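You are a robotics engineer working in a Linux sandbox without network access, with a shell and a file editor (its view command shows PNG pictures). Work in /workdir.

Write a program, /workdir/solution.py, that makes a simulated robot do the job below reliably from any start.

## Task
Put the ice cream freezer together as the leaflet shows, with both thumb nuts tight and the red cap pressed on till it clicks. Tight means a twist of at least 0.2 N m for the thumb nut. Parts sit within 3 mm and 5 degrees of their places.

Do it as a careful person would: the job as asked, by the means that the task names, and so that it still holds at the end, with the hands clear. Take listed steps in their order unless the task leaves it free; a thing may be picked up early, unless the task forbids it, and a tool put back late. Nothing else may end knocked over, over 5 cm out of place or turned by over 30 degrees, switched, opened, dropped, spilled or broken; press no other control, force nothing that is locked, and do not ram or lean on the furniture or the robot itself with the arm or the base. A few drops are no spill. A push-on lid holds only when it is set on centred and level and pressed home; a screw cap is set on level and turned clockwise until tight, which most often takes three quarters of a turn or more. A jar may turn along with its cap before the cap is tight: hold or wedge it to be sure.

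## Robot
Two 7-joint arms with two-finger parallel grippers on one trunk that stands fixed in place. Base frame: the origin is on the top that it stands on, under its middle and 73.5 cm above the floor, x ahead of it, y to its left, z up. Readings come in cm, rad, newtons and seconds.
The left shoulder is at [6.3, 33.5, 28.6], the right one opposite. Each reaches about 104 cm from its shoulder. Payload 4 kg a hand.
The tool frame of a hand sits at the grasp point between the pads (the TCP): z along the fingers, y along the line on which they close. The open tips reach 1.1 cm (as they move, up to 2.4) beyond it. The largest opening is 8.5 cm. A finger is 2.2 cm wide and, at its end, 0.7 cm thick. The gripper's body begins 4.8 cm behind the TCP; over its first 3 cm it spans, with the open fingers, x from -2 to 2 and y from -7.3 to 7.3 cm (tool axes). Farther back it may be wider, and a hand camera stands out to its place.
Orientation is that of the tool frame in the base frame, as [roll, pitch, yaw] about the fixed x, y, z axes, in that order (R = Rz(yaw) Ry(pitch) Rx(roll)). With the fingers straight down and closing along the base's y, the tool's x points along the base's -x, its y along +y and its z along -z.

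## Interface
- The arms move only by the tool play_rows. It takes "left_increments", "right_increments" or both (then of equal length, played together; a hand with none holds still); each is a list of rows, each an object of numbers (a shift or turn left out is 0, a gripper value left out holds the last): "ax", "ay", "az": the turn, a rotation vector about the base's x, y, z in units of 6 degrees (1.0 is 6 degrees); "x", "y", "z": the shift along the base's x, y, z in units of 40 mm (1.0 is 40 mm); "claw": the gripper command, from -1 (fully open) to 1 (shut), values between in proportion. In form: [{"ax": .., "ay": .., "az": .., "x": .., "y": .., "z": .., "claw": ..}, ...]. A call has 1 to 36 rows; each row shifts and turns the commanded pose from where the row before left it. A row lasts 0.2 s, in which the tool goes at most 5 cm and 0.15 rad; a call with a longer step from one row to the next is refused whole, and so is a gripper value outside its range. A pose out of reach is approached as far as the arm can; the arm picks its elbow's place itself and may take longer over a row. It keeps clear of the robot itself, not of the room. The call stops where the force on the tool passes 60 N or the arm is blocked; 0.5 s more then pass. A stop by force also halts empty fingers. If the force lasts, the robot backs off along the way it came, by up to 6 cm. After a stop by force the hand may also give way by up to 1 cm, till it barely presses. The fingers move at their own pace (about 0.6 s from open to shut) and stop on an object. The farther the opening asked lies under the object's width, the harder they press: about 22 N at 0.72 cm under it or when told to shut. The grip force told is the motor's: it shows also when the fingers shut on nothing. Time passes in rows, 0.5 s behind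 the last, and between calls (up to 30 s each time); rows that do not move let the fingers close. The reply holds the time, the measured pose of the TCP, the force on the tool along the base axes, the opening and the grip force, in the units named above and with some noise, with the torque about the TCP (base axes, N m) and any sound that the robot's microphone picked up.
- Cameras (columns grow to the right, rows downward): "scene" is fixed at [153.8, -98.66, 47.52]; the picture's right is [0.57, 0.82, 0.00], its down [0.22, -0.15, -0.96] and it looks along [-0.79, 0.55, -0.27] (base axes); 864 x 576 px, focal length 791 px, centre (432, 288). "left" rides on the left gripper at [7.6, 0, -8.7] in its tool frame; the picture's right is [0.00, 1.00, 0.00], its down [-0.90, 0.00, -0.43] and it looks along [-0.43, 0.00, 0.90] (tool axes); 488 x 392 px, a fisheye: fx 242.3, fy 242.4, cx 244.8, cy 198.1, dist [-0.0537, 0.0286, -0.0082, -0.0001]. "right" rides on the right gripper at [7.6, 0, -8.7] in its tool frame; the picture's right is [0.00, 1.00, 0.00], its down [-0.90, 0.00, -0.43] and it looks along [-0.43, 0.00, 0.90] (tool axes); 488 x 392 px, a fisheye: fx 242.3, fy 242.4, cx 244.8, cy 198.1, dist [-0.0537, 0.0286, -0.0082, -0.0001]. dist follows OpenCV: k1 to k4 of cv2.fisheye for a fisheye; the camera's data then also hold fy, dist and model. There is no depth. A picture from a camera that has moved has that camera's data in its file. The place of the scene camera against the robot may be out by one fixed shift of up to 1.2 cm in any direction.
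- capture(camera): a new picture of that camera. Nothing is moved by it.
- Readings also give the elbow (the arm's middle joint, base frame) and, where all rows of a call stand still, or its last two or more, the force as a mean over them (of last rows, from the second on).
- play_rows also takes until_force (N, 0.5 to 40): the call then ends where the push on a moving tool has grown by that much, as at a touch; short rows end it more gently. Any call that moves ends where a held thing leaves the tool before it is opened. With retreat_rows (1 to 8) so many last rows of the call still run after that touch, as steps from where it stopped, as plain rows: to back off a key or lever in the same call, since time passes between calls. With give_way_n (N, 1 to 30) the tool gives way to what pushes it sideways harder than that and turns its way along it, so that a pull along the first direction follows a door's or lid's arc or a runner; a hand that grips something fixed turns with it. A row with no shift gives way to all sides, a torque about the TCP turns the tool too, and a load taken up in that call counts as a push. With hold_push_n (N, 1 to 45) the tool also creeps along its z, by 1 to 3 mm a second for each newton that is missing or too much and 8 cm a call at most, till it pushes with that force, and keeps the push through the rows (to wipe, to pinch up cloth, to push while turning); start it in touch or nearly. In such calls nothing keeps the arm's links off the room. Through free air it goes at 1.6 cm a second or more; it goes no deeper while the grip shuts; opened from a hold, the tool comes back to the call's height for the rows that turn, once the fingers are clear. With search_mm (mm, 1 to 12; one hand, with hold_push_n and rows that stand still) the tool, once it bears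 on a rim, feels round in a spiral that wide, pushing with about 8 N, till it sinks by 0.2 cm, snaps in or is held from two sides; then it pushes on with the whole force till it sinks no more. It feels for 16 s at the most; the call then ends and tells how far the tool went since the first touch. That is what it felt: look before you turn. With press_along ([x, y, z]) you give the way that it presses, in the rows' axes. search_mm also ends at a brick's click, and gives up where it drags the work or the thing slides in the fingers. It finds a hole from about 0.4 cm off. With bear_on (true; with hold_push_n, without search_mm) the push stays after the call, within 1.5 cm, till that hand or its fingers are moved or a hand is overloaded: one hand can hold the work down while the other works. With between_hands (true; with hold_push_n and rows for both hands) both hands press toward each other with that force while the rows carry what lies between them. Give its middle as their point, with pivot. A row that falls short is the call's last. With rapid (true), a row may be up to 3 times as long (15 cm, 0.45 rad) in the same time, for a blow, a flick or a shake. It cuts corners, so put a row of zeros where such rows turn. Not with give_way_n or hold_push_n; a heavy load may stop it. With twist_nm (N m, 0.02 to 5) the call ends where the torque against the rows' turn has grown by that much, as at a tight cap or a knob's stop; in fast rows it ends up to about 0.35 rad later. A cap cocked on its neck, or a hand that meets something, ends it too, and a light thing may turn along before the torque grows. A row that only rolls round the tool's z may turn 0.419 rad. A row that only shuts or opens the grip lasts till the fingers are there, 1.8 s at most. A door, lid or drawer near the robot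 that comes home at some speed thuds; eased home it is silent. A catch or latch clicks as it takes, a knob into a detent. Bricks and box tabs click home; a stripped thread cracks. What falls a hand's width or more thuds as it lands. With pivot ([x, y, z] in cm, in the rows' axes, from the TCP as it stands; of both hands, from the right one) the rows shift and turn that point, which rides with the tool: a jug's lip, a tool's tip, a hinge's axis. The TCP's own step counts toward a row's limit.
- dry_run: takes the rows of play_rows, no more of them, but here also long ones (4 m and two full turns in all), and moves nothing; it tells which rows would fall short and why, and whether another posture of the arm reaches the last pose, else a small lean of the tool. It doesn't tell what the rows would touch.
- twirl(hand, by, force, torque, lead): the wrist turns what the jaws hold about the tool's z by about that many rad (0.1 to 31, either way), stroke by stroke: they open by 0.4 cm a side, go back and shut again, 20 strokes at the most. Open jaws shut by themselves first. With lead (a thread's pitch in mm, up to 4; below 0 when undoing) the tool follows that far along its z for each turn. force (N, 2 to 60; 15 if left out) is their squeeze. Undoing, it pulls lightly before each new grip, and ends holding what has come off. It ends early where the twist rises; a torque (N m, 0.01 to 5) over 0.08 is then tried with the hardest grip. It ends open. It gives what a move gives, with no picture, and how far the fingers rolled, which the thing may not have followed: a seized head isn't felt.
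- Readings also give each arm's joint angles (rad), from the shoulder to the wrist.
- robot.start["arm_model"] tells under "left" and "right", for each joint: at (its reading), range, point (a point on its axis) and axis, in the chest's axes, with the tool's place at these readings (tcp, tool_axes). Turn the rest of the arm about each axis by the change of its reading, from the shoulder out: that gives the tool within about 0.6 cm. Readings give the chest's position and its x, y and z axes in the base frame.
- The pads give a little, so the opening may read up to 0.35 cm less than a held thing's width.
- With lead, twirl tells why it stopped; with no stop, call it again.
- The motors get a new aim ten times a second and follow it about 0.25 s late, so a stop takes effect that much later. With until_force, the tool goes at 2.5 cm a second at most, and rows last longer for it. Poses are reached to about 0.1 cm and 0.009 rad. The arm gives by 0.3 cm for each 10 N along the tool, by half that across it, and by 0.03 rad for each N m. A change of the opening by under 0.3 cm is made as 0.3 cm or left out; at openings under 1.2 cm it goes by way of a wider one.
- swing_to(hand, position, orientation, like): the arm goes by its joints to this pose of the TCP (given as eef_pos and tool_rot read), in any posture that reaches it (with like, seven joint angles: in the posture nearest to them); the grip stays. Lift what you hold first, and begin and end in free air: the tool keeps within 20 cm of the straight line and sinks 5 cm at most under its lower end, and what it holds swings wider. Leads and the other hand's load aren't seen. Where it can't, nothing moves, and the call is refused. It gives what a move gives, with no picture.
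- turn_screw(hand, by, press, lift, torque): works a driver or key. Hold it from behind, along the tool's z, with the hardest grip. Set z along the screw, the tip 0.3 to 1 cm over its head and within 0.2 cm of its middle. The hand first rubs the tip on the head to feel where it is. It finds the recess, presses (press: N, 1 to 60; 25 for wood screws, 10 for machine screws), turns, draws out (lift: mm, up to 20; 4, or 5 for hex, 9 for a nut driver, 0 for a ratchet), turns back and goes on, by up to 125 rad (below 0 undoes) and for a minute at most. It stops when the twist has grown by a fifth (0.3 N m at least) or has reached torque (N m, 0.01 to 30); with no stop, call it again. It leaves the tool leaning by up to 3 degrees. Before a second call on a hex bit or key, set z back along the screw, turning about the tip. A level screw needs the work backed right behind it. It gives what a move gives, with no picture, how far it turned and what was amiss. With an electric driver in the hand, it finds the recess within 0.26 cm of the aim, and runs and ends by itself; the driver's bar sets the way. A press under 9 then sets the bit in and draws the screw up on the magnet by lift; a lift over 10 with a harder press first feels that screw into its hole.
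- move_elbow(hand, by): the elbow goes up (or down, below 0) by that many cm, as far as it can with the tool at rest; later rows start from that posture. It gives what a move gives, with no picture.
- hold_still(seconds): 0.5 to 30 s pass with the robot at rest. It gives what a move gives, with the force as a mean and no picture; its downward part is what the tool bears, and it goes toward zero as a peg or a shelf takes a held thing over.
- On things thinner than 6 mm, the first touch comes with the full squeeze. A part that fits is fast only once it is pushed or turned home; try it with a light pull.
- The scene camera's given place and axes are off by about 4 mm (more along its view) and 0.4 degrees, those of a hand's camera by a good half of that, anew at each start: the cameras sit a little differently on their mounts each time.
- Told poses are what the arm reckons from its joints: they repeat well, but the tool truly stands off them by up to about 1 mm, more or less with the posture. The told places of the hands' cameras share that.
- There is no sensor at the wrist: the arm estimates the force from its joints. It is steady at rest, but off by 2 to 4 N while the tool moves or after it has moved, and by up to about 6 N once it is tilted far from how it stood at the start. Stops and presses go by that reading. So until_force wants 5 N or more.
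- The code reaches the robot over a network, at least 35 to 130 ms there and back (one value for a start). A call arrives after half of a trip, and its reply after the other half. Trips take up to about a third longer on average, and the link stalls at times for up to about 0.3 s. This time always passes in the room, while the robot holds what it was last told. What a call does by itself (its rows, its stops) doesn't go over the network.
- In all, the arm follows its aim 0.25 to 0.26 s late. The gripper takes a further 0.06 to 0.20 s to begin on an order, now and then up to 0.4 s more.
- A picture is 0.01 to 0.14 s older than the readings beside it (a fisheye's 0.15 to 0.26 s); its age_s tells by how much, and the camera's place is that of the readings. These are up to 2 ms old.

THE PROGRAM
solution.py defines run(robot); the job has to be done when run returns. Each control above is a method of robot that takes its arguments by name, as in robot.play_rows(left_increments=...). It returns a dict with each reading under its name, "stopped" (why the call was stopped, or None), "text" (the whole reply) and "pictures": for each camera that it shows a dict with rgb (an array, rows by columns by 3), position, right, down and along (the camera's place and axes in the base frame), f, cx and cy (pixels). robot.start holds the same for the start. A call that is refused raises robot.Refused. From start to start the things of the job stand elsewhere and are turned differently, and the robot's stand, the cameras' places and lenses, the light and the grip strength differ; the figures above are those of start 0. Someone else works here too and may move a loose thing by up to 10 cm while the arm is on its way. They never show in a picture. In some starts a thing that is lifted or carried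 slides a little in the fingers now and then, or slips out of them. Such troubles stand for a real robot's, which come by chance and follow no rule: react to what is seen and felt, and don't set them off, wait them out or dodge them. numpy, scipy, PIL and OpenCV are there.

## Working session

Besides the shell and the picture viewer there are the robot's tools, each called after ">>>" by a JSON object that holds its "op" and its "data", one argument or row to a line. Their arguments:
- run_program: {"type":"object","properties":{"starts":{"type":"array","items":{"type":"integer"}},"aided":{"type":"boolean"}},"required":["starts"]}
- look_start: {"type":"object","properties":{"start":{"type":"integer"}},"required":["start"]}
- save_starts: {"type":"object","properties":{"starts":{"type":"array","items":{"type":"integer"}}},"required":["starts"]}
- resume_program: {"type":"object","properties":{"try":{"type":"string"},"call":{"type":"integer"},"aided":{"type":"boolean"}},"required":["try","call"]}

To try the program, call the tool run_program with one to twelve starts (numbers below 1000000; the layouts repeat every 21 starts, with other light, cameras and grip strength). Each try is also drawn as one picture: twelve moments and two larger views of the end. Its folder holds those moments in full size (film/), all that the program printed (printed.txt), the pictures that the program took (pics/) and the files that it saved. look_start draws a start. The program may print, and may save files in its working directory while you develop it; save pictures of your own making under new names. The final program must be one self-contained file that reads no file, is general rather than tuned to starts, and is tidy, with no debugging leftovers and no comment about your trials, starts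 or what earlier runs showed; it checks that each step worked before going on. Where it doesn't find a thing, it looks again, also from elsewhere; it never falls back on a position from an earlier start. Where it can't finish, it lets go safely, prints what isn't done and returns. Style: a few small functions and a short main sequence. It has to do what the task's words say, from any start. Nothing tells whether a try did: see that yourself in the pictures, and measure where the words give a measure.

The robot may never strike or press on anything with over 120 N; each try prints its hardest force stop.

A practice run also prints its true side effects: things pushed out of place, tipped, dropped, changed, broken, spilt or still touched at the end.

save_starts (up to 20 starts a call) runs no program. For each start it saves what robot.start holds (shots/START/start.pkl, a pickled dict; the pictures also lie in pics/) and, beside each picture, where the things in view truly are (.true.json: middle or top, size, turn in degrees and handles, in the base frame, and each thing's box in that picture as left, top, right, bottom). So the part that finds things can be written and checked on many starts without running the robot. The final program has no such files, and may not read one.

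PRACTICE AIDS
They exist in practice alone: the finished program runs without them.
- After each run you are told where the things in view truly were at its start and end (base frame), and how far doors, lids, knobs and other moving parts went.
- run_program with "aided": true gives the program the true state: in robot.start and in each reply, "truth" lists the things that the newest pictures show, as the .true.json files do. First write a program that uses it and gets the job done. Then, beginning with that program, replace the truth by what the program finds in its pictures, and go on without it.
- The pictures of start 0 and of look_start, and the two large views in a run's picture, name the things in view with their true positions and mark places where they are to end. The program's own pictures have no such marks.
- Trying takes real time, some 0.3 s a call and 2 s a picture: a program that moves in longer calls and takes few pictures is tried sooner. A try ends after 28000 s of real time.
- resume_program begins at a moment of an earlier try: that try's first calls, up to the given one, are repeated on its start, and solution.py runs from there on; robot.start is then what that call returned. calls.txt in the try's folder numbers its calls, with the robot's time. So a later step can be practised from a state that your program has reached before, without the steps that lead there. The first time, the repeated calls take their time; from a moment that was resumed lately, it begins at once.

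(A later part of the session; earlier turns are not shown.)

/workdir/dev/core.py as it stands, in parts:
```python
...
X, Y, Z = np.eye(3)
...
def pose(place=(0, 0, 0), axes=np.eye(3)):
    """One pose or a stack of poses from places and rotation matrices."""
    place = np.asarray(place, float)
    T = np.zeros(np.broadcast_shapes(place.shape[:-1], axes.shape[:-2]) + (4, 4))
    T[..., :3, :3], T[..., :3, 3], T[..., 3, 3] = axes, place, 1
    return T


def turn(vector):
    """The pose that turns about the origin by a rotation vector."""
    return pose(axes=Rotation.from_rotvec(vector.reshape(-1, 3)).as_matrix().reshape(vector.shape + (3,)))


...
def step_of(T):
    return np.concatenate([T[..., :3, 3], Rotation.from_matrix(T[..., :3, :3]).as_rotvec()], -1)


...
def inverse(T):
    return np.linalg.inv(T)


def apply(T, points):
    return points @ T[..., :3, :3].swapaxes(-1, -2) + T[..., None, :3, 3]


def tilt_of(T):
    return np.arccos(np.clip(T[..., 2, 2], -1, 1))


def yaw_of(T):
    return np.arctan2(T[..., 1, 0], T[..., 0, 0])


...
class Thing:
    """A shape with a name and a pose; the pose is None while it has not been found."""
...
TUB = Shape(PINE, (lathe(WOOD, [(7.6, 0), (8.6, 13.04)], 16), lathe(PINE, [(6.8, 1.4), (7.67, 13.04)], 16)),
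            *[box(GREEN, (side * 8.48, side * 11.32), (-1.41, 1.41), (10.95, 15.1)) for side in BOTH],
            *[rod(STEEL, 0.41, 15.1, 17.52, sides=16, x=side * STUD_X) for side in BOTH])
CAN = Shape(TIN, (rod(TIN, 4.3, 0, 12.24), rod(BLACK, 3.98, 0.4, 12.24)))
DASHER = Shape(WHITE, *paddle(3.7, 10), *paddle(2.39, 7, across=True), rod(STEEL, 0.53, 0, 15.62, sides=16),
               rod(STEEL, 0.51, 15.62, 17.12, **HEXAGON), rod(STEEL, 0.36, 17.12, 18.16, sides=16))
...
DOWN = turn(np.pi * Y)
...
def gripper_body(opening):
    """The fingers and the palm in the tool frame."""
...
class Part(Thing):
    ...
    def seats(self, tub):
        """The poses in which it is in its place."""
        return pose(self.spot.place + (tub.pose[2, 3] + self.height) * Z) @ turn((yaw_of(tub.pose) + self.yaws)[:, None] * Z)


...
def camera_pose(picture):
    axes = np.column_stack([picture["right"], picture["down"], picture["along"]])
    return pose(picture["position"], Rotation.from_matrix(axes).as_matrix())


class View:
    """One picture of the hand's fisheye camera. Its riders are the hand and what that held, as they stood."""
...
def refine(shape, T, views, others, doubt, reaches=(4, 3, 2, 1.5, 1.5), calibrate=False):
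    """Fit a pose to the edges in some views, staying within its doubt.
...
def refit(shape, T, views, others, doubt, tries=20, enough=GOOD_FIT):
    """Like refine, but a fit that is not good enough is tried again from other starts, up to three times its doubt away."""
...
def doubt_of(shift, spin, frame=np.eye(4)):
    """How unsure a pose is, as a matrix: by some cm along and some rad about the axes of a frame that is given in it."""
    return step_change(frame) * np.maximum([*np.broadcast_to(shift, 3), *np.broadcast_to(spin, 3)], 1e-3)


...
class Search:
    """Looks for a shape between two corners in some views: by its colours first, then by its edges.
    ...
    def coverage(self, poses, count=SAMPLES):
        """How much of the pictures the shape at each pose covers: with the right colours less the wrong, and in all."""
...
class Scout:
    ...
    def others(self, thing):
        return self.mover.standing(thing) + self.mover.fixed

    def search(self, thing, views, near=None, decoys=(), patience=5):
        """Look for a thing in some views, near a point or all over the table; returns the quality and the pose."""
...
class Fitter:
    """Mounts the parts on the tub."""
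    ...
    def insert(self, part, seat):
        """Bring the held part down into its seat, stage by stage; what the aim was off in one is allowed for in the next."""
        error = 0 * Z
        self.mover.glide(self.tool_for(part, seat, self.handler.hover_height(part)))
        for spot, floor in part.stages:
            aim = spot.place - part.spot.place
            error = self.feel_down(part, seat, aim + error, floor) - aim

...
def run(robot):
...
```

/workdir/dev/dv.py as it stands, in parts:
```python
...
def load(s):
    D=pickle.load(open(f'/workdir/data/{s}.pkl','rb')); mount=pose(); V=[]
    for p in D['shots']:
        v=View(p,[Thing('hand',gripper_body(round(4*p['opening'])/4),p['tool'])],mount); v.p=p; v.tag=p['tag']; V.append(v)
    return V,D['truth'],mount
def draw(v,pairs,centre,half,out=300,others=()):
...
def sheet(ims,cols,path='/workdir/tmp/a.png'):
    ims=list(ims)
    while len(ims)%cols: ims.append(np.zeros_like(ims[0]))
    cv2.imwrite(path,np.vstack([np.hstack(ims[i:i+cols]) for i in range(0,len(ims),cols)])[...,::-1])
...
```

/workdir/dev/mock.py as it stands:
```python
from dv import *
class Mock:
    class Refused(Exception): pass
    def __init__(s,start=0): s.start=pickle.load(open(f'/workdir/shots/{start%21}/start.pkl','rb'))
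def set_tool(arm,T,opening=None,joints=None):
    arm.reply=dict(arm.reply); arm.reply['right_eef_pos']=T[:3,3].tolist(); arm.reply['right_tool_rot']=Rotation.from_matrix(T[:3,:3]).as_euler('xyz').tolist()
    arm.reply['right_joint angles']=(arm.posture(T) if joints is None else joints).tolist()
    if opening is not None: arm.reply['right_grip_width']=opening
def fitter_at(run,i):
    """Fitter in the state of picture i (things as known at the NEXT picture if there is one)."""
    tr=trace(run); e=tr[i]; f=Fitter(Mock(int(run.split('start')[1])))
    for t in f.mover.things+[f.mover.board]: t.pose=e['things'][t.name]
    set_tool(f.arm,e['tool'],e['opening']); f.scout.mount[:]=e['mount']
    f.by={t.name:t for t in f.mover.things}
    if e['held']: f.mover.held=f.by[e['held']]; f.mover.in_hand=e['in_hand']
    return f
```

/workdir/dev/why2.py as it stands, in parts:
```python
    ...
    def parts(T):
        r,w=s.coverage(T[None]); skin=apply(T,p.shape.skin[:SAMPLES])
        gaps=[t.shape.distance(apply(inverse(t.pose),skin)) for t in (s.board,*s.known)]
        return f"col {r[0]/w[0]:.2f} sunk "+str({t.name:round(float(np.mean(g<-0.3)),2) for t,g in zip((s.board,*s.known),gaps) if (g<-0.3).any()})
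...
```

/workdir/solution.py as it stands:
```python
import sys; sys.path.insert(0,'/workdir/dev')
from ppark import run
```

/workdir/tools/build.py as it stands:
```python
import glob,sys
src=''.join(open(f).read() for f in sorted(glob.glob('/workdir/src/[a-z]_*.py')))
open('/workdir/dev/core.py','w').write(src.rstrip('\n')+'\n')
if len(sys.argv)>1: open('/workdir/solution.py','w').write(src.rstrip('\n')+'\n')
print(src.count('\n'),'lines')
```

```bash
cd /workdir && python tools/build.py x && cat > dev/off.py <<'EOF'
"""Views from the pictures of an untraced run."""
from dv import *
import json,os
class Run:
    def __init__(s,run,start=None):
        s.d=f'/workdir/runs/{run}/pics/'; st=pickle.load(open(f"/workdir/shots/{start if start is not None else run.split('start')[1]}/start.pkl",'rb'))
        tool=pose(st['right_eef_pos'],Rotation.from_euler('xyz',st['right_tool_rot']).as_matrix())
        s.c2t=inverse(camera_pose(st['pictures']['right']))@tool; s.mount=pose(); s.start=st
        s.ids=sorted(int(os.path.basename(f).split('_')[0]) for f in glob.glob(s.d+'*_right.png'))[1:]
    def view(s,i,op=8.5):
        p=json.load(open(s.d+f'{i:03d}_right.json')); p['rgb']=cv2.imread(s.d+f'{i:03d}_right.png')[...,::-1].copy()
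        v=View(p,[Thing('hand',gripper_body(round(4*op)/4),camera_pose(p)@s.c2t)],s.mount); v.p=p; v.tool=v.riders[0].pose; return v
    def calibrate(s,T):
        V=[s.view(i) for i in s.ids[:12]]
        T,fit=refine(TUB,T,V,[],doubt_of(X+Y,0.1*Z),(10,8,6,4,3,2,2,1.5,1.5),calibrate=True); return T,fit
def show(T,sh=None):
    c=T[:3,3] if sh is None else apply(T,sh.middle[None])[0]
    return f"foot {T[:3,3]} mid {c} tilt {np.degrees(tilt_of(T)):.1f} lean {np.degrees(T[:2,2])} yaw {np.degrees(yaw_of(T)):.1f}"
EOF
cat > tmp/r117.py <<'EOF'
import sys; sys.path.insert(0,'/workdir/dev')
from off import *
R=Run('063_start117'); T,fit=R.calibrate(pose((47.6,-14.4,1.2))@turn(np.radians(92)*Z)); print('tub',show(T),fit,'mount',step_of(R.mount)*[1,1,1,57,57,57])
tub=Thing('tub',TUB,T)
V=[R.view(i,2) for i in (115,118)]
T,f=refit(TUB,T,V,[],doubt_of(0.3*(X+Y),0.03*Z)); tub.pose=T; print('tub',show(T),f)
C,f=refit(CAN,pose(T[:3,3]+1.4*Z),V,[tub],doubt_of(0.15,(0.01,0.01,0.03))); print('can',show(C),f); can=Thing('can',CAN,C)
for i in R.ids:
    if 120<i<480: 
        t=R.view(i).tool; print(i,t[:3,3],np.degrees(t[:2,2]),end=' | ' if i%2 else '\n')
print()
V=[R.view(i,2) for i in (129,134,139)]
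D,f=refit(DASHER,pose((24.2,-9.6,1.2))@turn(np.radians(73)*Z),V,[],doubt_of(0.3*(X+Y),0.05*Z)); print('dasher',show(D,DASHER),f)
ims=[]
for ids in ((459,462),(465,468),(471,476,484),(487,490,494)):
    V=[R.view(i,2.7) for i in ids]
    D,f=refit(DASHER,pose(T[:3,3]+1.8*Z)@turn(np.radians(92)*Z),V,[tub,can],doubt_of(0.15,(0.01,0.01,0.03))); print(ids,show(D,DASHER),f)
    ims+=[draw(v,[(DASHER,D)],apply(D,14*Z[None])[0],55,300,[tub,can]) for v in V]
sheet(ims,5)
EOF
python tmp/r117.py
```

```text
1534 lines
tub foot [ 47.53 -14.34   1.2 ] mid [ 47.53 -14.34   1.2 ] tilt 0.1 lean [ 0.04 -0.03] yaw 91.5 0.8121646736167231 mount [ 0.02  0.22  0.1   0.06  0.09 -0.16]
tub foot [ 47.55 -14.37   1.2 ] mid [ 47.55 -14.37   1.2 ] tilt 0.1 lean [ 0.03 -0.04] yaw 91.5 0.7817443381061704
can foot [ 47.17 -14.09   2.71] mid [ 47.17 -14.09   2.71] tilt 2.2 lean [-1.19  1.85] yaw -5.0 0.32121808943677427
122 [ 39.31 -21.04  28.63] [16.78 -9.46]
125 [ 47.19 -14.92  29.42] [-0.44 -0.14] | 129 [21.67 -7.27 26.03] [-0.18  0.07] | 134 [ 21.39 -18.74  24.57] [-0.03  0.07]
139 [36.53 -2.46 24.92] [ -0.29 -19.84] | 146 [24.   -9.6  22.61] [-0.04 -0.01]
153 [24.02 -9.66 18.6 ] [-0.16  0.34] | 161 [ 51.31 -17.98  34.57] [-0.26 -0.16] | 164 [42.19 -9.6  34.48] [-0.41  0.2 ]
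174 [ 46.6  -13.77  29.78] [-0.54 -0.15]
178 [ 46.46 -13.81  29.78] [-0.55 -0.23]
181 [ 46.66 -13.76  29.8 ] [-0.2  -0.67] | 184 [ 46.47 -13.74  29.76] [-0.25 -0.4 ]
188 [ 46.59 -13.77  29.79] [-0.3  -0.62]
191 [ 46.54 -13.67  29.77] [-0.33 -0.62] | 194 [ 46.54 -13.86  29.78] [-0.34 -0.34]
198 [ 46.6  -13.69  29.77] [-0.33 -0.32]
201 [ 46.56 -13.8   29.78] [-0.52 -0.72] | 204 [ 46.62 -13.71  29.77] [ 0.05 -0.54]
208 [ 46.51 -13.71  29.78] [-0.54 -0.82]
211 [ 46.61 -13.85  29.74] [-0.39 -0.34] | 214 [ 46.59 -13.74  29.76] [-0.5  -0.45]
218 [ 46.5  -13.94  29.81] [-0.22 -1.05]
221 [ 46.61 -13.66  29.78] [-0.71 -0.82] | 224 [ 46.52 -13.82  29.76] [-0.72 -0.79]
228 [ 46.66 -13.67  29.78] [-0.38 -0.61]
231 [ 46.38 -13.73  29.78] [-0.74 -1.05] | 234 [ 46.73 -13.83  29.8 ] [-0.74 -1.  ]
237 [ 46.54 -13.63  29.78] [-0.2  -0.93] | 241 [ 46.56 -13.83  29.77] [-0.67 -0.72] | 244 [ 46.72 -13.51  29.78] [-0.8  -0.74]
247 [ 46.39 -13.86  29.79] [-0.84 -1.01] | 250 [ 46.78 -13.7   29.79] [-0.45 -1.21]
254 [ 46.46 -13.68  29.77] [-0.93 -0.9 ]
257 [ 46.8  -13.94  29.79] [-0.66 -1.17] | 260 [ 46.5  -13.57  29.77] [-0.6  -1.02]
263 [ 46.5  -13.84  29.76] [-0.74 -0.99] | 267 [ 46.66 -13.54  29.76] [-0.89 -1.08] | 270 [ 46.41 -14.01  29.76] [-0.94 -1.21]
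273 [ 46.79 -13.74  29.78] [-0.97 -1.25] | 276 [ 46.42 -13.66  29.73] [-0.87 -0.84]
280 [ 46.67 -13.84  29.77] [-1.   -1.29]
283 [ 46.55 -13.46  29.77] [-1.19 -1.32] | 286 [ 46.53 -14.01  29.76] [-1.21 -1.49]
289 [ 46.75 -13.55  29.74] [-1.12 -1.1 ] | 293 [ 46.49 -13.83  29.79] [-0.73 -1.74] | 296 [ 46.99 -13.54  29.73] [-1.06 -1.1 ]
299 [ 46.24 -13.75  29.78] [-1.33 -1.6 ] | 302 [ 46.83 -13.86  29.73] [-1.16 -1.18]
306 [ 46.49 -13.62  29.78] [-0.94 -1.54]
309 [ 46.64 -14.05  29.75] [-1.05 -1.6 ] | 312 [ 46.84 -13.34  29.74] [-1.41 -1.42]
315 [ 46.35 -13.92  29.76] [-1.38 -1.39] | 319 [ 46.8  -13.58  29.76] [-0.96 -1.58] | 322 [ 46.23 -13.77  30.03] [-1.37 -1.36]
333 [ 31.79 -15.03  26.87] [-0.33  0.19] | 337 [ 30.78 -22.73  25.16] [ 0.01 19.46] | 342 [ 18.59 -17.72  26.86] [-0.17  0.27]
347 [ 27.92 -15.24  22.55] [0.18 0.27] | 354 [ 27.86 -15.28  18.52] [-0.45  0.15]
361 [ 50.88 -18.31  34.46] [-0.61 -0.52] | 364 [41.95 -9.56 34.49] [-0.6  -0.53]
374 [ 46.98 -14.19  29.04] [-0.38 -1.16]
377 [ 46.91 -14.23  28.99] [-0.68 -0.43] | 380 [ 47.21 -14.06  28.96] [-0.83 -0.95]
383 [ 47.   -14.02  29.  ] [-0.14 -0.61] | 386 [ 47.05 -14.15  28.99] [-0.23 -0.69]
390 [ 47.06 -14.01  29.07] [0.66 0.81]
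393 [ 46.99 -14.31  28.97] [0.42 0.35] | 396 [ 47.04 -14.09  29.  ] [1.09 0.6 ]
399 [ 46.87 -14.19  28.98] [1.14 0.53] | 402 [ 47.21 -14.21  28.94] [1.26 1.09]
405 [ 46.87 -14.04  29.1 ] [1.44 1.55] | 409 [ 47.07 -14.23  28.94] [1.37 1.53] | 412 [ 47.05 -14.11  28.94] [1.54 1.1 ]
415 [ 46.98 -14.36  28.92] [1.8  1.68] | 418 [ 47.11 -14.05  29.11] [2.87 2.47]
421 [ 46.84 -14.3   28.97] [2.37 2.63] | 424 [ 47.01 -14.23  28.93] [2.9  2.59]
427 [ 46.84 -14.08  28.93] [2.84 2.5 ] | 431 [ 47.01 -14.38  28.92] [3.06 3.2 ] | 434 [ 46.88 -14.05  29.08] [3.79 3.54]
437 [ 46.95 -14.3   28.91] [3.31 3.68] | 440 [ 47.13 -14.01  28.93] [3.89 3.55]
443 [ 46.78 -14.35  28.9 ] [3.69 3.89] | 446 [ 47.07 -14.21  28.91] [3.82 3.82]
449 [ 46.88 -14.12  29.07] [3.95 4.36] | 459 [ 47.08 -14.67  29.25] [-0.4  -0.26] | 462 [ 39.8  -22.53  27.06] [-0.07 19.88]
465 [ 35.61 -16.33  26.14] [16.87  9.88] | 468 [ 46.71 -15.02  29.34] [-0.04  0.06]
471 [ 55.02 -17.14  25.86] [-17.22   9.74] | 476 [ 47.13 -23.12  25.77] [-0.09 19.48]

dasher foot [24.11 -9.5   1.2 ] mid [24.12 -9.51 10.28] tilt 0.1 lean [ 0.07 -0.09] yaw 73.3 0.7324523804932579
(459, 462) foot [ 47.21 -14.41   2.96] mid [ 47.23 -14.45  12.04] tilt 0.3 lean [ 0.13 -0.22] yaw 92.4 0.46727632243543943
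(465, 468) foot [ 47.25 -14.4    2.93] mid [ 47.24 -14.46  12.01] tilt 0.4 lean [-0.03 -0.38] yaw 92.1 0.5328307422451946
(471, 476, 484) foot [ 47.16 -14.36   2.86] mid [ 47.2  -14.41  11.94] tilt 0.4 lean [ 0.25 -0.32] yaw 93.0 0.558306877697739
(487, 490, 494) foot [ 47.23 -14.45   2.98] mid [ 47.23 -14.48  12.06] tilt 0.1 lean [ 0.05 -0.14] yaw 91.8 0.48318968720303834
```

View /workdir/tmp/a.png

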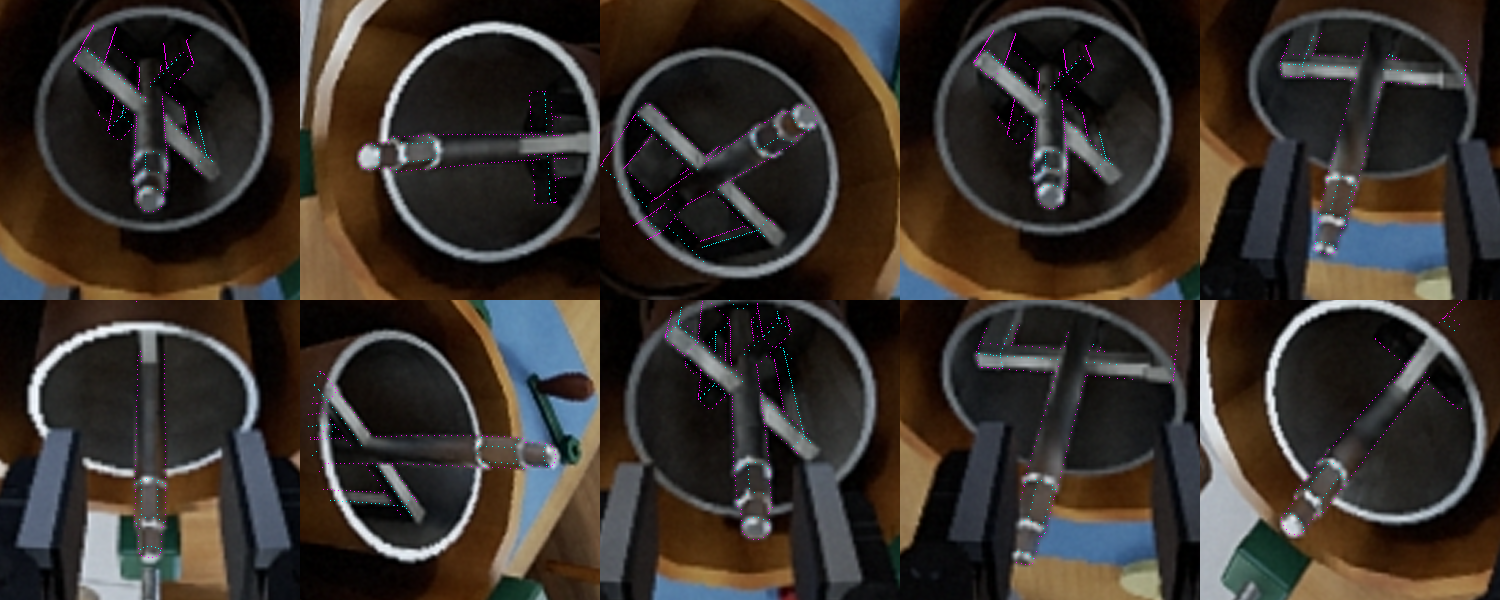

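```bash
cd /workdir && cat > tmp/r117b.py <<'EOF'
import sys; sys.path.insert(0,'/workdir/dev')
from off import *
R=Run('063_start117'); T,fit=R.calibrate(pose((47.6,-14.4,1.2))@turn(np.radians(92)*Z))
tub=Thing('tub',TUB,T); ims=[]
C0=pose(T[:3,3]+1.4*Z); C=C0
for ids in ((115,118),(122,125)):
    V=[R.view(i,2) for i in ids]
    C1,f1=refine(CAN,C0,V,[tub],doubt_of(0.15,(0.01,0.01,0.03)))
    C,f=refit(CAN,C,V,[tub],doubt_of(0.15,(0.01,0.01,0.03))); print(ids,'refine',show(C1),round(f1,2),'\n   refit',show(C),round(f,2))
    for v in V: ims+=[draw(v,[(CAN,P)],apply(C0,9*Z[None])[0],75,370,[tub]) for P in (C1,C)]
sheet(ims,4)
EOF
python tmp/r117b.py
```

```text
(115, 118) refine foot [ 47.47 -14.34   2.6 ] mid [ 47.47 -14.34   2.6 ] tilt 0.3 lean [0.06 0.29] yaw -0.0 0.21 
   refit foot [ 47.14 -14.06   2.7 ] mid [ 47.14 -14.06   2.7 ] tilt 2.1 lean [-1.1   1.82] yaw -4.9 0.32
(122, 125) refine foot [ 47.39 -14.33   2.63] mid [ 47.39 -14.33   2.63] tilt 0.4 lean [0.28 0.35] yaw 0.1 0.18 
   refit foot [ 47.01 -13.75   3.02] mid [ 47.01 -13.75   3.02] tilt 2.1 lean [-1.36  1.53] yaw -6.7 0.47
```

View /workdir/tmp/a.png

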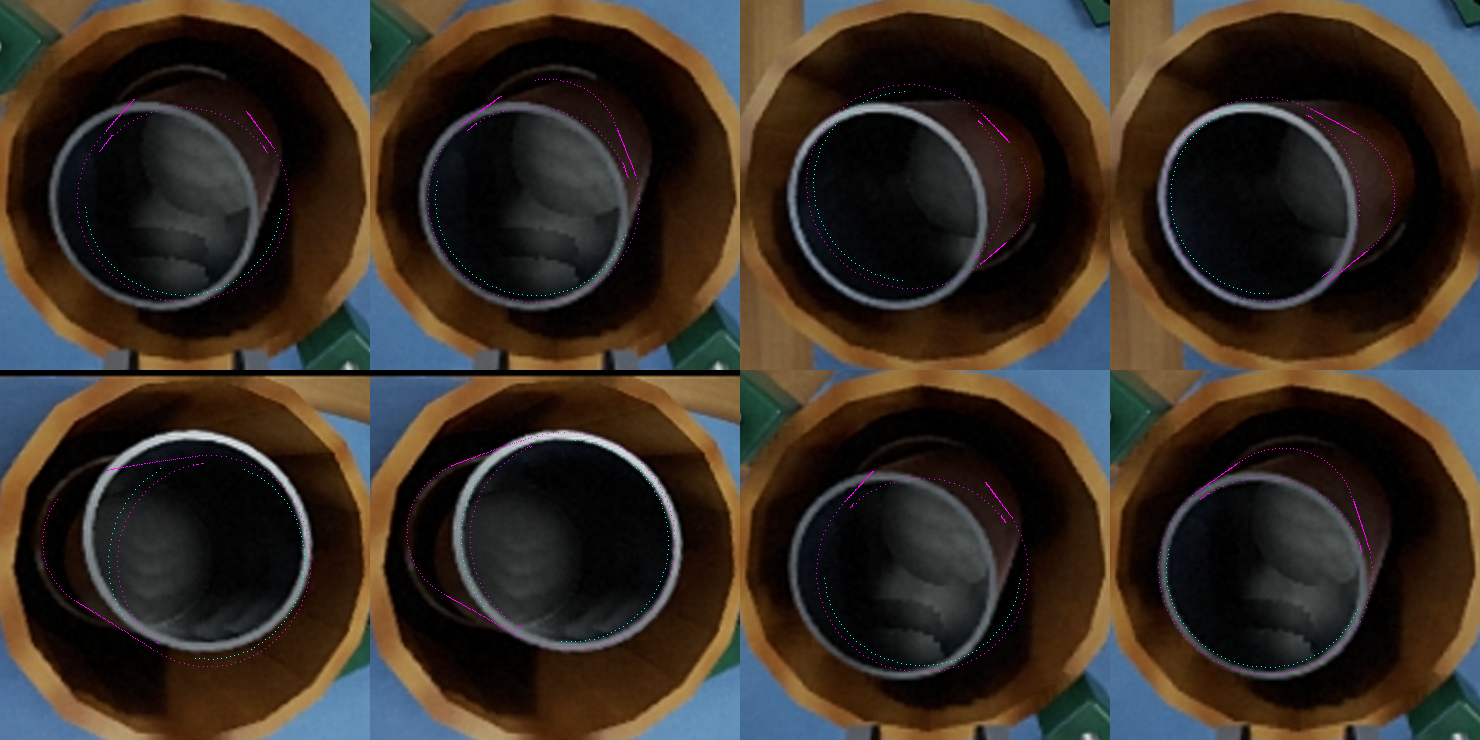

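```bash
cd /workdir && sed -n 70,110p dev/tracer.py; cat > tmp/r117c.py <<'EOF'
import sys; sys.path.insert(0,'/workdir/dev')
from off import *
R=Run('063_start117'); T,fit=R.calibrate(pose((47.6,-14.4,1.2))@turn(np.radians(92)*Z))
tub=Thing('tub',TUB,T); ims=[]
C0=pose(T[:3,3]+1.4*Z)
for ids in ((115,118),(122,125),(115,118,122,125),(459,462),(465,468)):
    V=[R.view(i,2) for i in ids]
    for d in (0.01,0.02,0.03,0.05):
        C,f=refit(CAN,C0,V,[tub],doubt_of(0.15,(d,d,0.03))); print(ids,d,show(C),round(f,2))
for i in (80,87,95,98): print(i,show(R.view(i).tool@DOWN))
EOF
python tmp/r117c.py; grep -h -A8 "> insert can" runs/061_start8[78]/log.txt | cut -c1-220
```

```text
    def load(s,r,views,**k):
        f=S['refits'][-4:]; S['fits'].clear(); h=s.mover.in_hand
        return f"fits {np.array(f)} p{views[-1].index} in hand {h[:3,3]} z {np.degrees(h[:2,2])} "+versus(s.mover.held,views[-1].riders[0].pose@h)
    wrap(Scout,'gauge_load',load)
    wrap(Handler,'choose_grasp',lambda s,r,p,*a: f"{r} cost {p.costs[r[0]]:.1f} lean {np.degrees(lean_of(p.grasps[r[0]])):.0f} tool tilt {np.degrees(lean_of(p.pose@p.grasps[r[0]])):.0f} q {s.arm.posture(p.pose@p.grasps[r[0]]).round(1)}")
    wrap(Handler,'pick',lambda s,r,*a: f"opening {s.arm.opening}",True); wrap(Handler,'set_down',None,True)
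    def low(s,r,*goals):
        goal=goals[-1]; x=f"short {(s.arm.tool-goal)[:3,3]} F {s.arm.read('contact_force')}"
        return x+(f" part at {(s.arm.tool@s.mover.in_hand)[:3,3]}" if s.mover.held else '')
    wrap(Handler,'lower',low)
    for n in ('sight','insert','fit','tighten','press_home'): wrap(Fitter,n,None,True)
    wrap(Handler,'get_clear',None,True); wrap(Mover,'follow',lambda s,r,legs: s.held and f"{['swing' if l.ndim==1 else l[:3,3].round(0).tolist() for l in legs]}")
    wrap(Fitter,'check_seated',lambda s,r,p,*a: f"{r} off seat {p.pose[:3,3]-p.seats(s.tub)[0,:3,3]} off tub {p.pose[:2,3]-s.tub.pose[:2,3]}")
    def glid(s,r,goal):
        q=s.arm.read('joint angles'); S['drift']=q[2]
        return abs(q[2])>0.6 and f"DRIFT {q} model {s.arm.posture(s.arm.tool)}"
    wrap(Mover,'glide',glid)
    wrap(Arm,'raise_elbow',lambda s,r: abs(s.read('joint angles')[2])>0.3 and f"LEFT {S['drift']:.2f} -> {s.read('joint angles')}")
    wrap(Fitter,'stroke',lambda s,r: S.setdefault('tw',[]).append(r))
    def wrung(s,r,nut):
        t=S.pop('tw'); S['fits'].clear(); return ' '.join(f'{100*x:.0f}' for x in t)
    wrap(Fitter,'wring',wrung)
    init=Fitter.__init__
    def init2(self,robot): init(self,robot); S['arm']=self.arm; S['fitter']=self
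    Fitter.__init__=init2
def run(robot,main=None):
    install()
    try: (main or core.run)(Robot(robot))
    except Exception: print(traceback.format_exc()[-700:]); log(traceback.format_exc())
    pickle.dump(S['pics'],open('trace.pkl','wb')); log('end')
(115, 118) 0.01 foot [ 47.14 -14.06   2.7 ] mid [ 47.14 -14.06   2.7 ] tilt 2.1 lean [-1.1   1.82] yaw -4.9 0.32
(115, 118) 0.02 foot [ 47.19 -13.96   2.79] mid [ 47.19 -13.96   2.79] tilt 2.1 lean [-0.91  1.89] yaw 3.1 0.29
(115, 118) 0.03 foot [ 47.6  -13.89   2.58] mid [ 47.6  -13.89   2.58] tilt 3.5 lean [-2.59  2.4 ] yaw 3.7 0.26
(115, 118) 0.05 foot [ 47.4  -14.75   2.62] mid [ 47.4  -14.75   2.62] tilt 5.1 lean [0.09 5.12] yaw 0.7 0.24
(122, 125) 0.01 foot [ 47.23 -14.04   3.02] mid [ 47.23 -14.04   3.02] tilt 2.2 lean [-0.86  1.98] yaw 4.2 0.35
(122, 125) 0.02 foot [ 47.16 -14.39   3.02] mid [ 47.16 -14.39   3.02] tilt 4.1 lean [-0.6   4.08] yaw 3.2 0.39
(122, 125) 0.03 foot [ 47.17 -14.32   3.04] mid [ 47.17 -14.32   3.04] tilt 3.4 lean [-0.44  3.38] yaw -1.7 0.37
(122, 125) 0.05 foot [ 47.26 -14.58   2.58] mid [ 47.26 -14.58   2.58] tilt 5.6 lean [1.1  5.44] yaw 1.4 0.37
(115, 118, 122, 125) 0.01 foot [ 47.23 -14.09   2.9 ] mid [ 47.23 -14.09   2.9 ] tilt 1.9 lean [-1.25  1.39] yaw -2.2 0.29
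(115, 118, 122, 125) 0.02 foot [ 47.41 -13.88   2.97] mid [ 47.41 -13.88   2.97] tilt 2.5 lean [-1.94  1.53] yaw 4.1 0.37
(115, 118, 122, 125) 0.03 foot [ 47.43 -14.37   2.9 ] mid [ 47.43 -14.37   2.9 ] tilt 3.5 lean [-1.22  3.28] yaw -0.8 0.25
(115, 118, 122, 125) 0.05 foot [ 47.32 -14.65   2.58] mid [ 47.32 -14.65   2.58] tilt 5.4 lean [0.54 5.34] yaw 1.5 0.25
(459, 462) 0.01 foot [ 47.54 -14.3    2.6 ] mid [ 47.54 -14.3    2.6 ] tilt 0.3 lean [-0.12 -0.26] yaw -0.2 0.81
(459, 462) 0.02 foot [ 47.54 -14.29   2.6 ] mid [ 47.54 -14.29   2.6 ] tilt 0.3 lean [-0.12 -0.29] yaw -0.2 0.81
(459, 462) 0.03 foot [ 47.54 -14.29   2.6 ] mid [ 47.54 -14.29   2.6 ] tilt 0.3 lean [-0.12 -0.29] yaw -0.2 0.81
(459, 462) 0.05 foot [ 47.54 -14.29   2.6 ] mid [ 47.54 -14.29   2.6 ] tilt 0.3 lean [-0.13 -0.29] yaw -0.2 0.81
(465, 468) 0.01 foot [ 47.52 -14.35   2.61] mid [ 47.52 -14.35   2.61] tilt 0.2 lean [-0.11 -0.11] yaw 0.3 0.82
(465, 468) 0.02 foot [ 47.52 -14.35   2.61] mid [ 47.52 -14.35   2.61] tilt 0.2 lean [-0.11 -0.11] yaw 0.3 0.82
(465, 468) 0.03 foot [ 47.52 -14.35   2.61] mid [ 47.52 -14.35   2.61] tilt 0.2 lean [-0.12 -0.12] yaw 0.3 0.82
(465, 468) 0.05 foot [ 47.52 -14.35   2.61] mid [ 47.52 -14.35   2.61] tilt 0.2 lean [-0.12 -0.12] yaw 0.3 0.81
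80 foot [ 33.63 -20.28  20.21] mid [ 33.63 -20.28  20.21] tilt 0.3 lean [-0.27 -0.19] yaw -87.0
87 foot [ 33.76 -20.36  16.18] mid [ 33.76 -20.36  16.18] tilt 0.4 lean [ 0.17 -0.34] yaw -87.0
95 foot [ 55.47 -21.63  33.86] mid [ 55.47 -21.63  33.86] tilt 0.6 lean [ 0.42 -0.46] yaw -131.5
98 foot [ 45.39 -12.66  34.  ] mid [ 45.39 -12.66  34.  ] tilt 1.3 lean [ 0.9  -0.96] yaw -131.6
[ 172.9  492 #79]   > insert can
[ 211.3  518 #89]    lower short [ 0.13 -0.03  0.52] F [-0.8  2.9  2.6] part at [ 48.71 -24.04   2.63]
[ 220.9  525 #97]   track True fit 0.78/1 p20 tub [ 48.6  -24.06   9.96] tilt 0.0 yaw 83.1 | err [ 0.    0.04 -0.04] true tilt 0 yaw 83.0
[ 220.9  525 #97]   track True fit 0.56/1 p20 can [ 48.65 -24.09   8.68] tilt 1.2 yaw 98.8 | err [ 0.15 -0.09 -0.02] true tilt 0 yaw -43.0
[ 220.9  525 #97]   check_seated True off seat [ 0.12 -0.14 -0.04] off tub [ 0.11 -0.13]
[ 220.9  525 #97]  > fit dasher
[ 220.9  525 #97]   > locate dasher
[ 263.6  557 #115]    search q 0.59 fit 0.63/28 p21-23 dasher [  1.58 -22.25   1.92] tilt 100.4 yaw -92.9 | err [ 0.08  0.05 -0.08] true tilt 100 yaw -93.0
[ 263.6  558 #115]   choose_grasp (np.int64(6954), False) cost 5.4 lean 60 tool tilt 41 q [2.6 0.8 0.  2.3 0.3 0.8 0.2]
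--
[ 157.8  478 #73]   > insert can
[ 196.1  500 #83]    lower short [ 0.04 -0.    0.47] F [1.  1.4 3. ] part at [ 52.91 -14.59   2.59]
[ 205.2  507 #91]   track True fit 0.83/1 p20 tub [ 52.86 -14.67   9.96] tilt 0.0 yaw 0.7 | err [-0.04  0.03 -0.04] true tilt 0 yaw 1.0
[ 205.2  507 #91]   track True fit 0.83/1 p20 can [ 52.93 -14.65   8.73] tilt 0.3 yaw -147.7 | err [-0.07 -0.05  0.03] true tilt 0 yaw -102.0
[ 205.2  507 #91]   check_seated True off seat [ 0.06 -0.01  0.01] off tub [ 0.06 -0.01]
[ 205.2  507 #91]  > fit dasher
[ 205.2  507 #91]   > locate dasher
[ 209.4  509 #93]    raise_elbow LEFT -0.32 -> [ 0.61 -0.13 -0.32  2.18 -0.04  1.08  0.67]
[ 212.1  511 #97]    raise_elbow LEFT -0.31 -> [ 0.6  -0.14 -0.31  2.16 -0.05  1.12  0.67]
```

```bash
cd /workdir && for r in runs/057_* runs/061_* runs/038_*; do [ -f $r/log.txt ] && awk -v r=$r '/> insert can/{f=1} f&&/feel_down|lower|track .* can /{print r, $0} f&&/> locate dasher/{exit}' $r/log.txt | cut -c1-200; done | sed 's/runs\///; s/\[ *[0-9.]* *[0-9]* #[0-9]*\] *//' | head -90
```

```text
057_start66 lower short [-0.04 -0.04  0.53] F [ 0.6  0.1 -1.9] part at [ 48.55 -24.2    2.63]
057_start66 track True fit 0.78/1 p20 can [ 48.56 -24.12   8.76] tilt 0.4 yaw -7.9 | err [-0.04 -0.02  0.06] true tilt 0 yaw -36.0
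057_start68 lower short [ 0.05 -0.03  0.44] F [-1.8  2.3 -0.1] part at [ 64.09 -11.55   2.54]
057_start68 track True fit 0.85/1 p20 can [ 64.07 -11.44   8.77] tilt 0.3 yaw 139.2 | err [0.07 0.16 0.07] true tilt 0 yaw 85.0
057_start76 lower short [-0.05 -0.    0.41] F [ 1.3 -1.3  2.5] part at [ 54.54 -23.65   2.51]
057_start76 track True fit 0.81/1 p25 can [ 54.59 -23.66   8.76] tilt 0.3 yaw 145.9 | err [ 0.09 -0.06  0.06] true tilt 0 yaw -122.0
057_start78 lower short [ 0.02 -0.    1.13] F [1.3 0.  3. ] part at [ 54.79 -16.19   3.23]
057_start78 track True fit 0.64/1 p23 can [ 54.81 -16.25   8.88] tilt 0.3 yaw -29.3 | err [ 0.21 -0.05  0.18] true tilt 0 yaw 50.0
057_start79 lower short [ 0.06 -0.03  0.49] F [0.5 0.6 0. ] part at [ 57.27 -16.2    2.58]
057_start79 track True fit 0.75/1 p20 can [ 57.34 -16.16   8.82] tilt 0.3 yaw -32.9 | err [-0.06  0.04  0.12] true tilt 0 yaw -39.0
057_start80 lower short [0.08 0.02 0.53] F [ 0.  -0.5  1.6] part at [ 52.51 -16.94   2.64]
057_start80 track True fit 0.82/1 p20 can [ 52.53 -16.79   8.79] tilt 0.2 yaw -166.0 | err [0.03 0.01 0.09] true tilt 0 yaw 178.0
057_start81 lower short [0.05 0.02 0.47] F [-1.2 -0.5  1.4] part at [ 51.95 -16.2    2.56]
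057_start81 track True fit 0.81/1 p20 can [ 52.03 -16.17   8.72] tilt 0.1 yaw -90.3 | err [ 0.13 -0.07  0.02] true tilt 0 yaw -25.0
057_start82 lower short [ 0.03 -0.07  0.44] F [-0.2 -0.9  2.2] part at [ 45.1  -16.     2.54]
057_start82 track True fit 0.68/1 p20 can [ 45.09 -15.84   8.79] tilt 0.2 yaw -107.3 | err [-0.01 -0.04  0.09] true tilt 0 yaw -27.0
057_start83 lower short [-0.01 -0.03  0.45] F [-0.7  0.4  1.7] part at [ 51.58 -15.93   2.57]
057_start83 track True fit 0.64/1 p20 can [ 51.66 -16.07   8.81] tilt 0.3 yaw -16.8 | err [-0.04  0.03  0.11] true tilt 0 yaw -146.0
057_start84 lower short [ 0.08 -0.03  1.14] F [-1.7  0.   1.5] part at [ 51.15 -17.     3.23]
057_start84 track True fit 0.71/1 p20 can [ 51.12 -17.     8.84] tilt 0.1 yaw -163.6 | err [ 0.02 -0.    0.14] true tilt 0 yaw 150.0
057_start85 lower short [0.04 0.03 0.48] F [-1.2  0.   1. ] part at [ 48.18 -16.49   2.57]
057_start85 track True fit 0.82/1 p20 can [ 48.26 -16.44   8.73] tilt 0.2 yaw 14.4 | err [ 0.06 -0.04  0.03] true tilt 0 yaw 46.0
057_start86 lower short [0.05 0.02 0.52] F [-1.7  0.4 -1.5] part at [ 50.1  -15.66   2.62]
057_start86 track True fit 0.77/1 p25 can [ 50.01 -15.79   8.76] tilt 0.6 yaw 15.1 | err [ 0.01 -0.09  0.06] true tilt 0 yaw -67.0
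061_start68 lower short [-0.03 -0.03  0.51] F [-1.2  1.9  0.2] part at [ 63.94 -11.52   2.61]
061_start68 track True fit 0.85/1 p23 can [ 63.95 -11.39   8.77] tilt 0.5 yaw -175.6 | err [0.05 0.11 0.07] true tilt 0 yaw 82.0
061_start85 lower short [ 0.01 -0.01  0.43] F [-1.6  0.1  0.9] part at [ 48.12 -16.5    2.54]
061_start85 track True fit 0.82/1 p20 can [ 48.22 -16.48   8.72] tilt 0.2 yaw 14.0 | err [0.02 0.02 0.02] true tilt 0 yaw 51.0
061_start87 lower short [ 0.13 -0.03  0.52] F [-0.8  2.9  2.6] part at [ 48.71 -24.04   2.63]
061_start87 track True fit 0.56/1 p20 can [ 48.65 -24.09   8.68] tilt 1.2 yaw 98.8 | err [ 0.15 -0.09 -0.02] true tilt 0 yaw -43.0
061_start88 lower short [ 0.04 -0.    0.47] F [1.  1.4 3. ] part at [ 52.91 -14.59   2.59]
061_start88 track True fit 0.83/1 p20 can [ 52.93 -14.65   8.73] tilt 0.3 yaw -147.7 | err [-0.07 -0.05  0.03] true tilt 0 yaw -102.0
061_start89 lower short [ 0.01 -0.06  0.44] F [-1.6 -0.9 -0.6] part at [ 63.96 -11.66   2.54]
061_start89 track True fit 0.82/1 p48 can [ 63.96 -11.76   8.79] tilt 0.3 yaw 35.2 | err [-0.04 -0.06  0.09] true tilt 0 yaw -14.0
061_start90 lower short [0.06 0.01 0.51] F [-1.3  0.7  0.7] part at [ 50.4  -16.51   2.62]
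061_start90 track True fit 0.73/1 p20 can [ 50.31 -16.48   8.77] tilt 0.2 yaw 72.7 | err [ 0.01 -0.08  0.07] true tilt 0 yaw -43.0
061_start91 lower short [-0.02 -0.07  0.45] F [ 0.9 -0.1  0. ] part at [ 49.91 -19.54   2.54]
061_start91 track True fit 0.79/1 p20 can [ 49.9  -19.42   8.73] tilt 0.4 yaw 47.5 | err [-0.   -0.02  0.03] true tilt 0 yaw -24.0
061_start92 lower short [ 0.03 -0.03  0.38] F [-0.4 -0.6 -0.6] part at [ 52.36 -17.21   2.49]
061_start92 track True fit 0.81/1 p20 can [ 52.5  -17.24   8.74] tilt 0.3 yaw 75.6 | err [0.1  0.06 0.04] true tilt 0 yaw 61.0
061_start93 lower short [-0.01 -0.    0.51] F [ 0.7 -0.2  1. ] part at [ 51.23 -17.14   2.62]
061_start93 track True fit 0.79/1 p20 can [ 51.34 -17.19   8.78] tilt 0.6 yaw 119.9 | err [ 0.04 -0.09  0.08] true tilt 0 yaw -27.0
061_start94 lower short [ 0.04 -0.    0.6 ] F [-0.8  2.8  2.8] part at [ 55.23 -17.32   2.72]
061_start94 track True fit 0.79/1 p20 can [ 55.35 -17.38   8.76] tilt 0.1 yaw -148.2 | err [0.15 0.02 0.06] true tilt 0 yaw -44.0
061_start95 lower short [0.02 0.01 0.52] F [-2.9 -0.2  1.7] part at [ 50.59 -16.56   2.64]
061_start95 track True fit 0.64/1 p32 can [ 50.54 -16.63   8.83] tilt 0.2 yaw -30.7 | err [ 0.04 -0.03  0.13] true tilt 0 yaw -35.0
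061_start96 lower short [0.01 0.06 0.52] F [-1.1  0.1  3.5] part at [ 47.56 -14.33   2.67]
061_start96 track True fit 0.80/1 p29 can [ 47.51 -14.2    8.73] tilt 0.2 yaw 154.4 | err [-0.09  0.1   0.03] true tilt 0 yaw 16.0
038_start42 lower short [ 0.06 -0.01  0.44] F [0.7 0.5 0.7] part at [ 51.11 -17.1    2.52]
038_start42 track True fit 0.88/1 p20 can [ 51.13 -17.09   8.72] tilt 0.1 yaw -0.4 | err [ 0.03 -0.09  0.02] true tilt 0 yaw 126.0
038_start45 lower short [ 0.06 -0.06  0.51] F [-2.8  1.3  1.7] part at [ 48.65 -24.14   2.61]
038_start45 track True fit 0.75/1 p20 can [ 48.49 -24.27   8.76] tilt 0.5 yaw -82.0 | err [-0.01 -0.07  0.06] true tilt 0 yaw -33.0
038_start46 lower short [-0.02 -0.    0.53] F [1.2 0.2 1.1] part at [ 52.92 -14.7    2.66]
038_start46 track True fit 0.61/1 p20 can [ 53.05 -14.79   8.81] tilt 0.5 yaw -14.6 | err [ 0.05 -0.19  0.11] true tilt 0 yaw -98.0
038_start48 lower short [0.05 0.   0.43] F [ 0.1 -0.6  1.1] part at [ 50.45 -16.59   2.54]
038_start48 track True fit 0.67/1 p25 can [ 50.49 -16.72   8.84] tilt 0.1 yaw -16.3 | err [-0.01 -0.12  0.14] true tilt 0 yaw -34.0
038_start55 lower short [0.05 0.   0.43] F [ 0.6 -2.6 -0.1] part at [ 54.58 -23.72   2.53]
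038_start55 track True fit 0.86/1 p20 can [ 54.56 -23.75   8.69] tilt 0.3 yaw -153.8 | err [-0.04 -0.05 -0.01] true tilt 0 yaw -110.0
038_start56 lower short [ 0.   -0.07  0.45] F [-0.2  1.5  1.8] part at [ 56.89 -14.85   2.56]
038_start56 track True fit 0.62/1 p20 can [ 56.96 -14.97   8.81] tilt 0.3 yaw -150.0 | err [ 0.06 -0.17  0.11] true tilt 0 yaw -126.0
038_start57 lower short [-0.01 -0.09  0.46] F [ 0.8  0.8 -1.7] part at [ 54.73 -16.11   2.6 ]
038_start57 track True fit 0.73/1 p20 can [ 54.69 -16.2    8.76] tilt 0.4 yaw 45.8 | err [0.09 0.   0.06] true tilt 0 yaw 51.0
038_start58 lower short [ 0.06 -0.03  0.51] F [0.1 0.3 2.4] part at [ 57.35 -16.14   2.61]
038_start58 track True fit 0.71/1 p20 can [ 57.28 -16.1    8.86] tilt 0.3 yaw 42.5 | err [-0.02 -0.    0.16] true tilt 0 yaw -33.0
038_start59 lower short [ 0.06 -0.03  0.46] F [-1.7 -0.2  0.9] part at [ 52.37 -17.03   2.56]
038_start59 track True fit 0.78/1 p20 can [ 52.18 -17.05   8.76] tilt 0.3 yaw -121.7 | err [-0.12  0.05  0.06] true tilt 0 yaw 180.0
038_start60 lower short [ 0.   -0.03  0.48] F [-1.3 -0.4  1. ] part at [ 51.67 -16.32   2.58]
038_start60 track True fit 0.83/1 p20 can [ 51.71 -16.41   8.73] tilt 0.3 yaw 60.2 | err [ 0.01 -0.11  0.03] true tilt 0 yaw -42.0
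038_start62 lower short [ 0.06 -0.03  0.82] F [ 0.9  0.9 -0.1] part at [ 51.7  -16.13   2.91]
038_start62 track True fit 0.75/1 p20 can [ 51.61 -16.12   8.83] tilt 0.2 yaw 164.1 | err [ 0.01 -0.12  0.13] true tilt 0 yaw -152.0
038_start65 lower short [ 0.12 -0.04  0.53] F [-0.1 -2.2 -0.4] part at [ 50.09 -15.66   2.64]
038_start65 track True fit 0.83/1 p20 can [ 50.08 -15.51   8.69] tilt 0.3 yaw 43.7 | err [-0.02  0.09 -0.01] true tilt 0 yaw -119.0
```

```bash
cd /workdir && cat > tmp/r117d.py <<'EOF'
import sys; sys.path.insert(0,'/workdir/dev')
from off import *
from mock import *
R=Run('063_start117'); T,fit=R.calibrate(pose((47.6,-14.4,1.2))@turn(np.radians(92)*Z))
f=Fitter(Mock(117)); f.tub.pose=T; f.mover.board.pose=pose((48.7,-20.5,0))@turn(np.radians(1)*Z); can,dasher=f.parts[:2]
ims=[]
for ids in ((115,118,122),(118,122,125)):
    V=[R.view(i,2) for i in ids]; can.pose=can.seats(f.tub)[0]; t=time.time()
    q,C=f.scout.search(can,V,can.centre,patience=60); print('can',ids,round(q,2),show(C),round(time.time()-t), 'share',refine(CAN,C,V,[f.tub],doubt_of(0.01,0.001))[1].round(2))
    ims+=[draw(v,[(CAN,C)],apply(T,10*Z[None])[0],75,250,[f.tub]) for v in V]
can.pose=pose((47.54,-14.3,2.6))
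for ids in ((471,476,484),(487,490,494)):
    V=[R.view(i,2.7) for i in ids]; dasher.pose=dasher.seats(f.tub)[0]; t=time.time()
    q,D=f.scout.search(dasher,V,dasher.centre,patience=60); print('dasher',ids,round(q,2),show(D),round(time.time()-t))
    S=Search(DASHER,f.tub.centre-(11,11,8),f.tub.centre+11,V,f.scout.others(dasher),f.mover.board)
    q,P=S.fit(dasher.pose,True); r,w=S.coverage(P[None]); print('   from seat',round(q,2),show(P),r/w)
    ims+=[draw(v,[(DASHER,D)],apply(T,10*Z[None])[0],75,250,[f.tub,can]) for v in V]
sheet(ims,6)
EOF
python tmp/r117d.py
```

```text
can (115, 118, 122) 0.53 foot [ 46.56 -13.57  14.97] mid [ 46.56 -13.57  14.97] tilt 167.5 lean [ 9.54 -7.84] yaw 92.7 11 share 0.6
can (118, 122, 125) 0.54 foot [ 46.56 -13.45  14.85] mid [ 46.56 -13.45  14.85] tilt 167.1 lean [ 9.62 -8.49] yaw 116.5 9 share 0.62
dasher (471, 476, 484) 0.27 foot [ 48.8  -18.52   3.48] mid [ 48.8  -18.52   3.48] tilt 22.8 lean [-14.14  17.16] yaw -8.2 15
   from seat 0.27 foot [ 46.99 -14.42   2.94] mid [ 46.99 -14.42   2.94] tilt 1.7 lean [ 1.66 -0.26] yaw 92.0 [-0.]
dasher (487, 490, 494) 0.22 foot [ 39.   -13.48   1.69] mid [ 39.   -13.48   1.69] tilt 15.1 lean [14.88 -0.44] yaw -60.1 14
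   from seat 0.31 foot [ 47.23 -14.42   2.96] mid [ 47.23 -14.42   2.96] tilt 0.3 lean [ 0.1  -0.23] yaw 92.0 [0.15]
```

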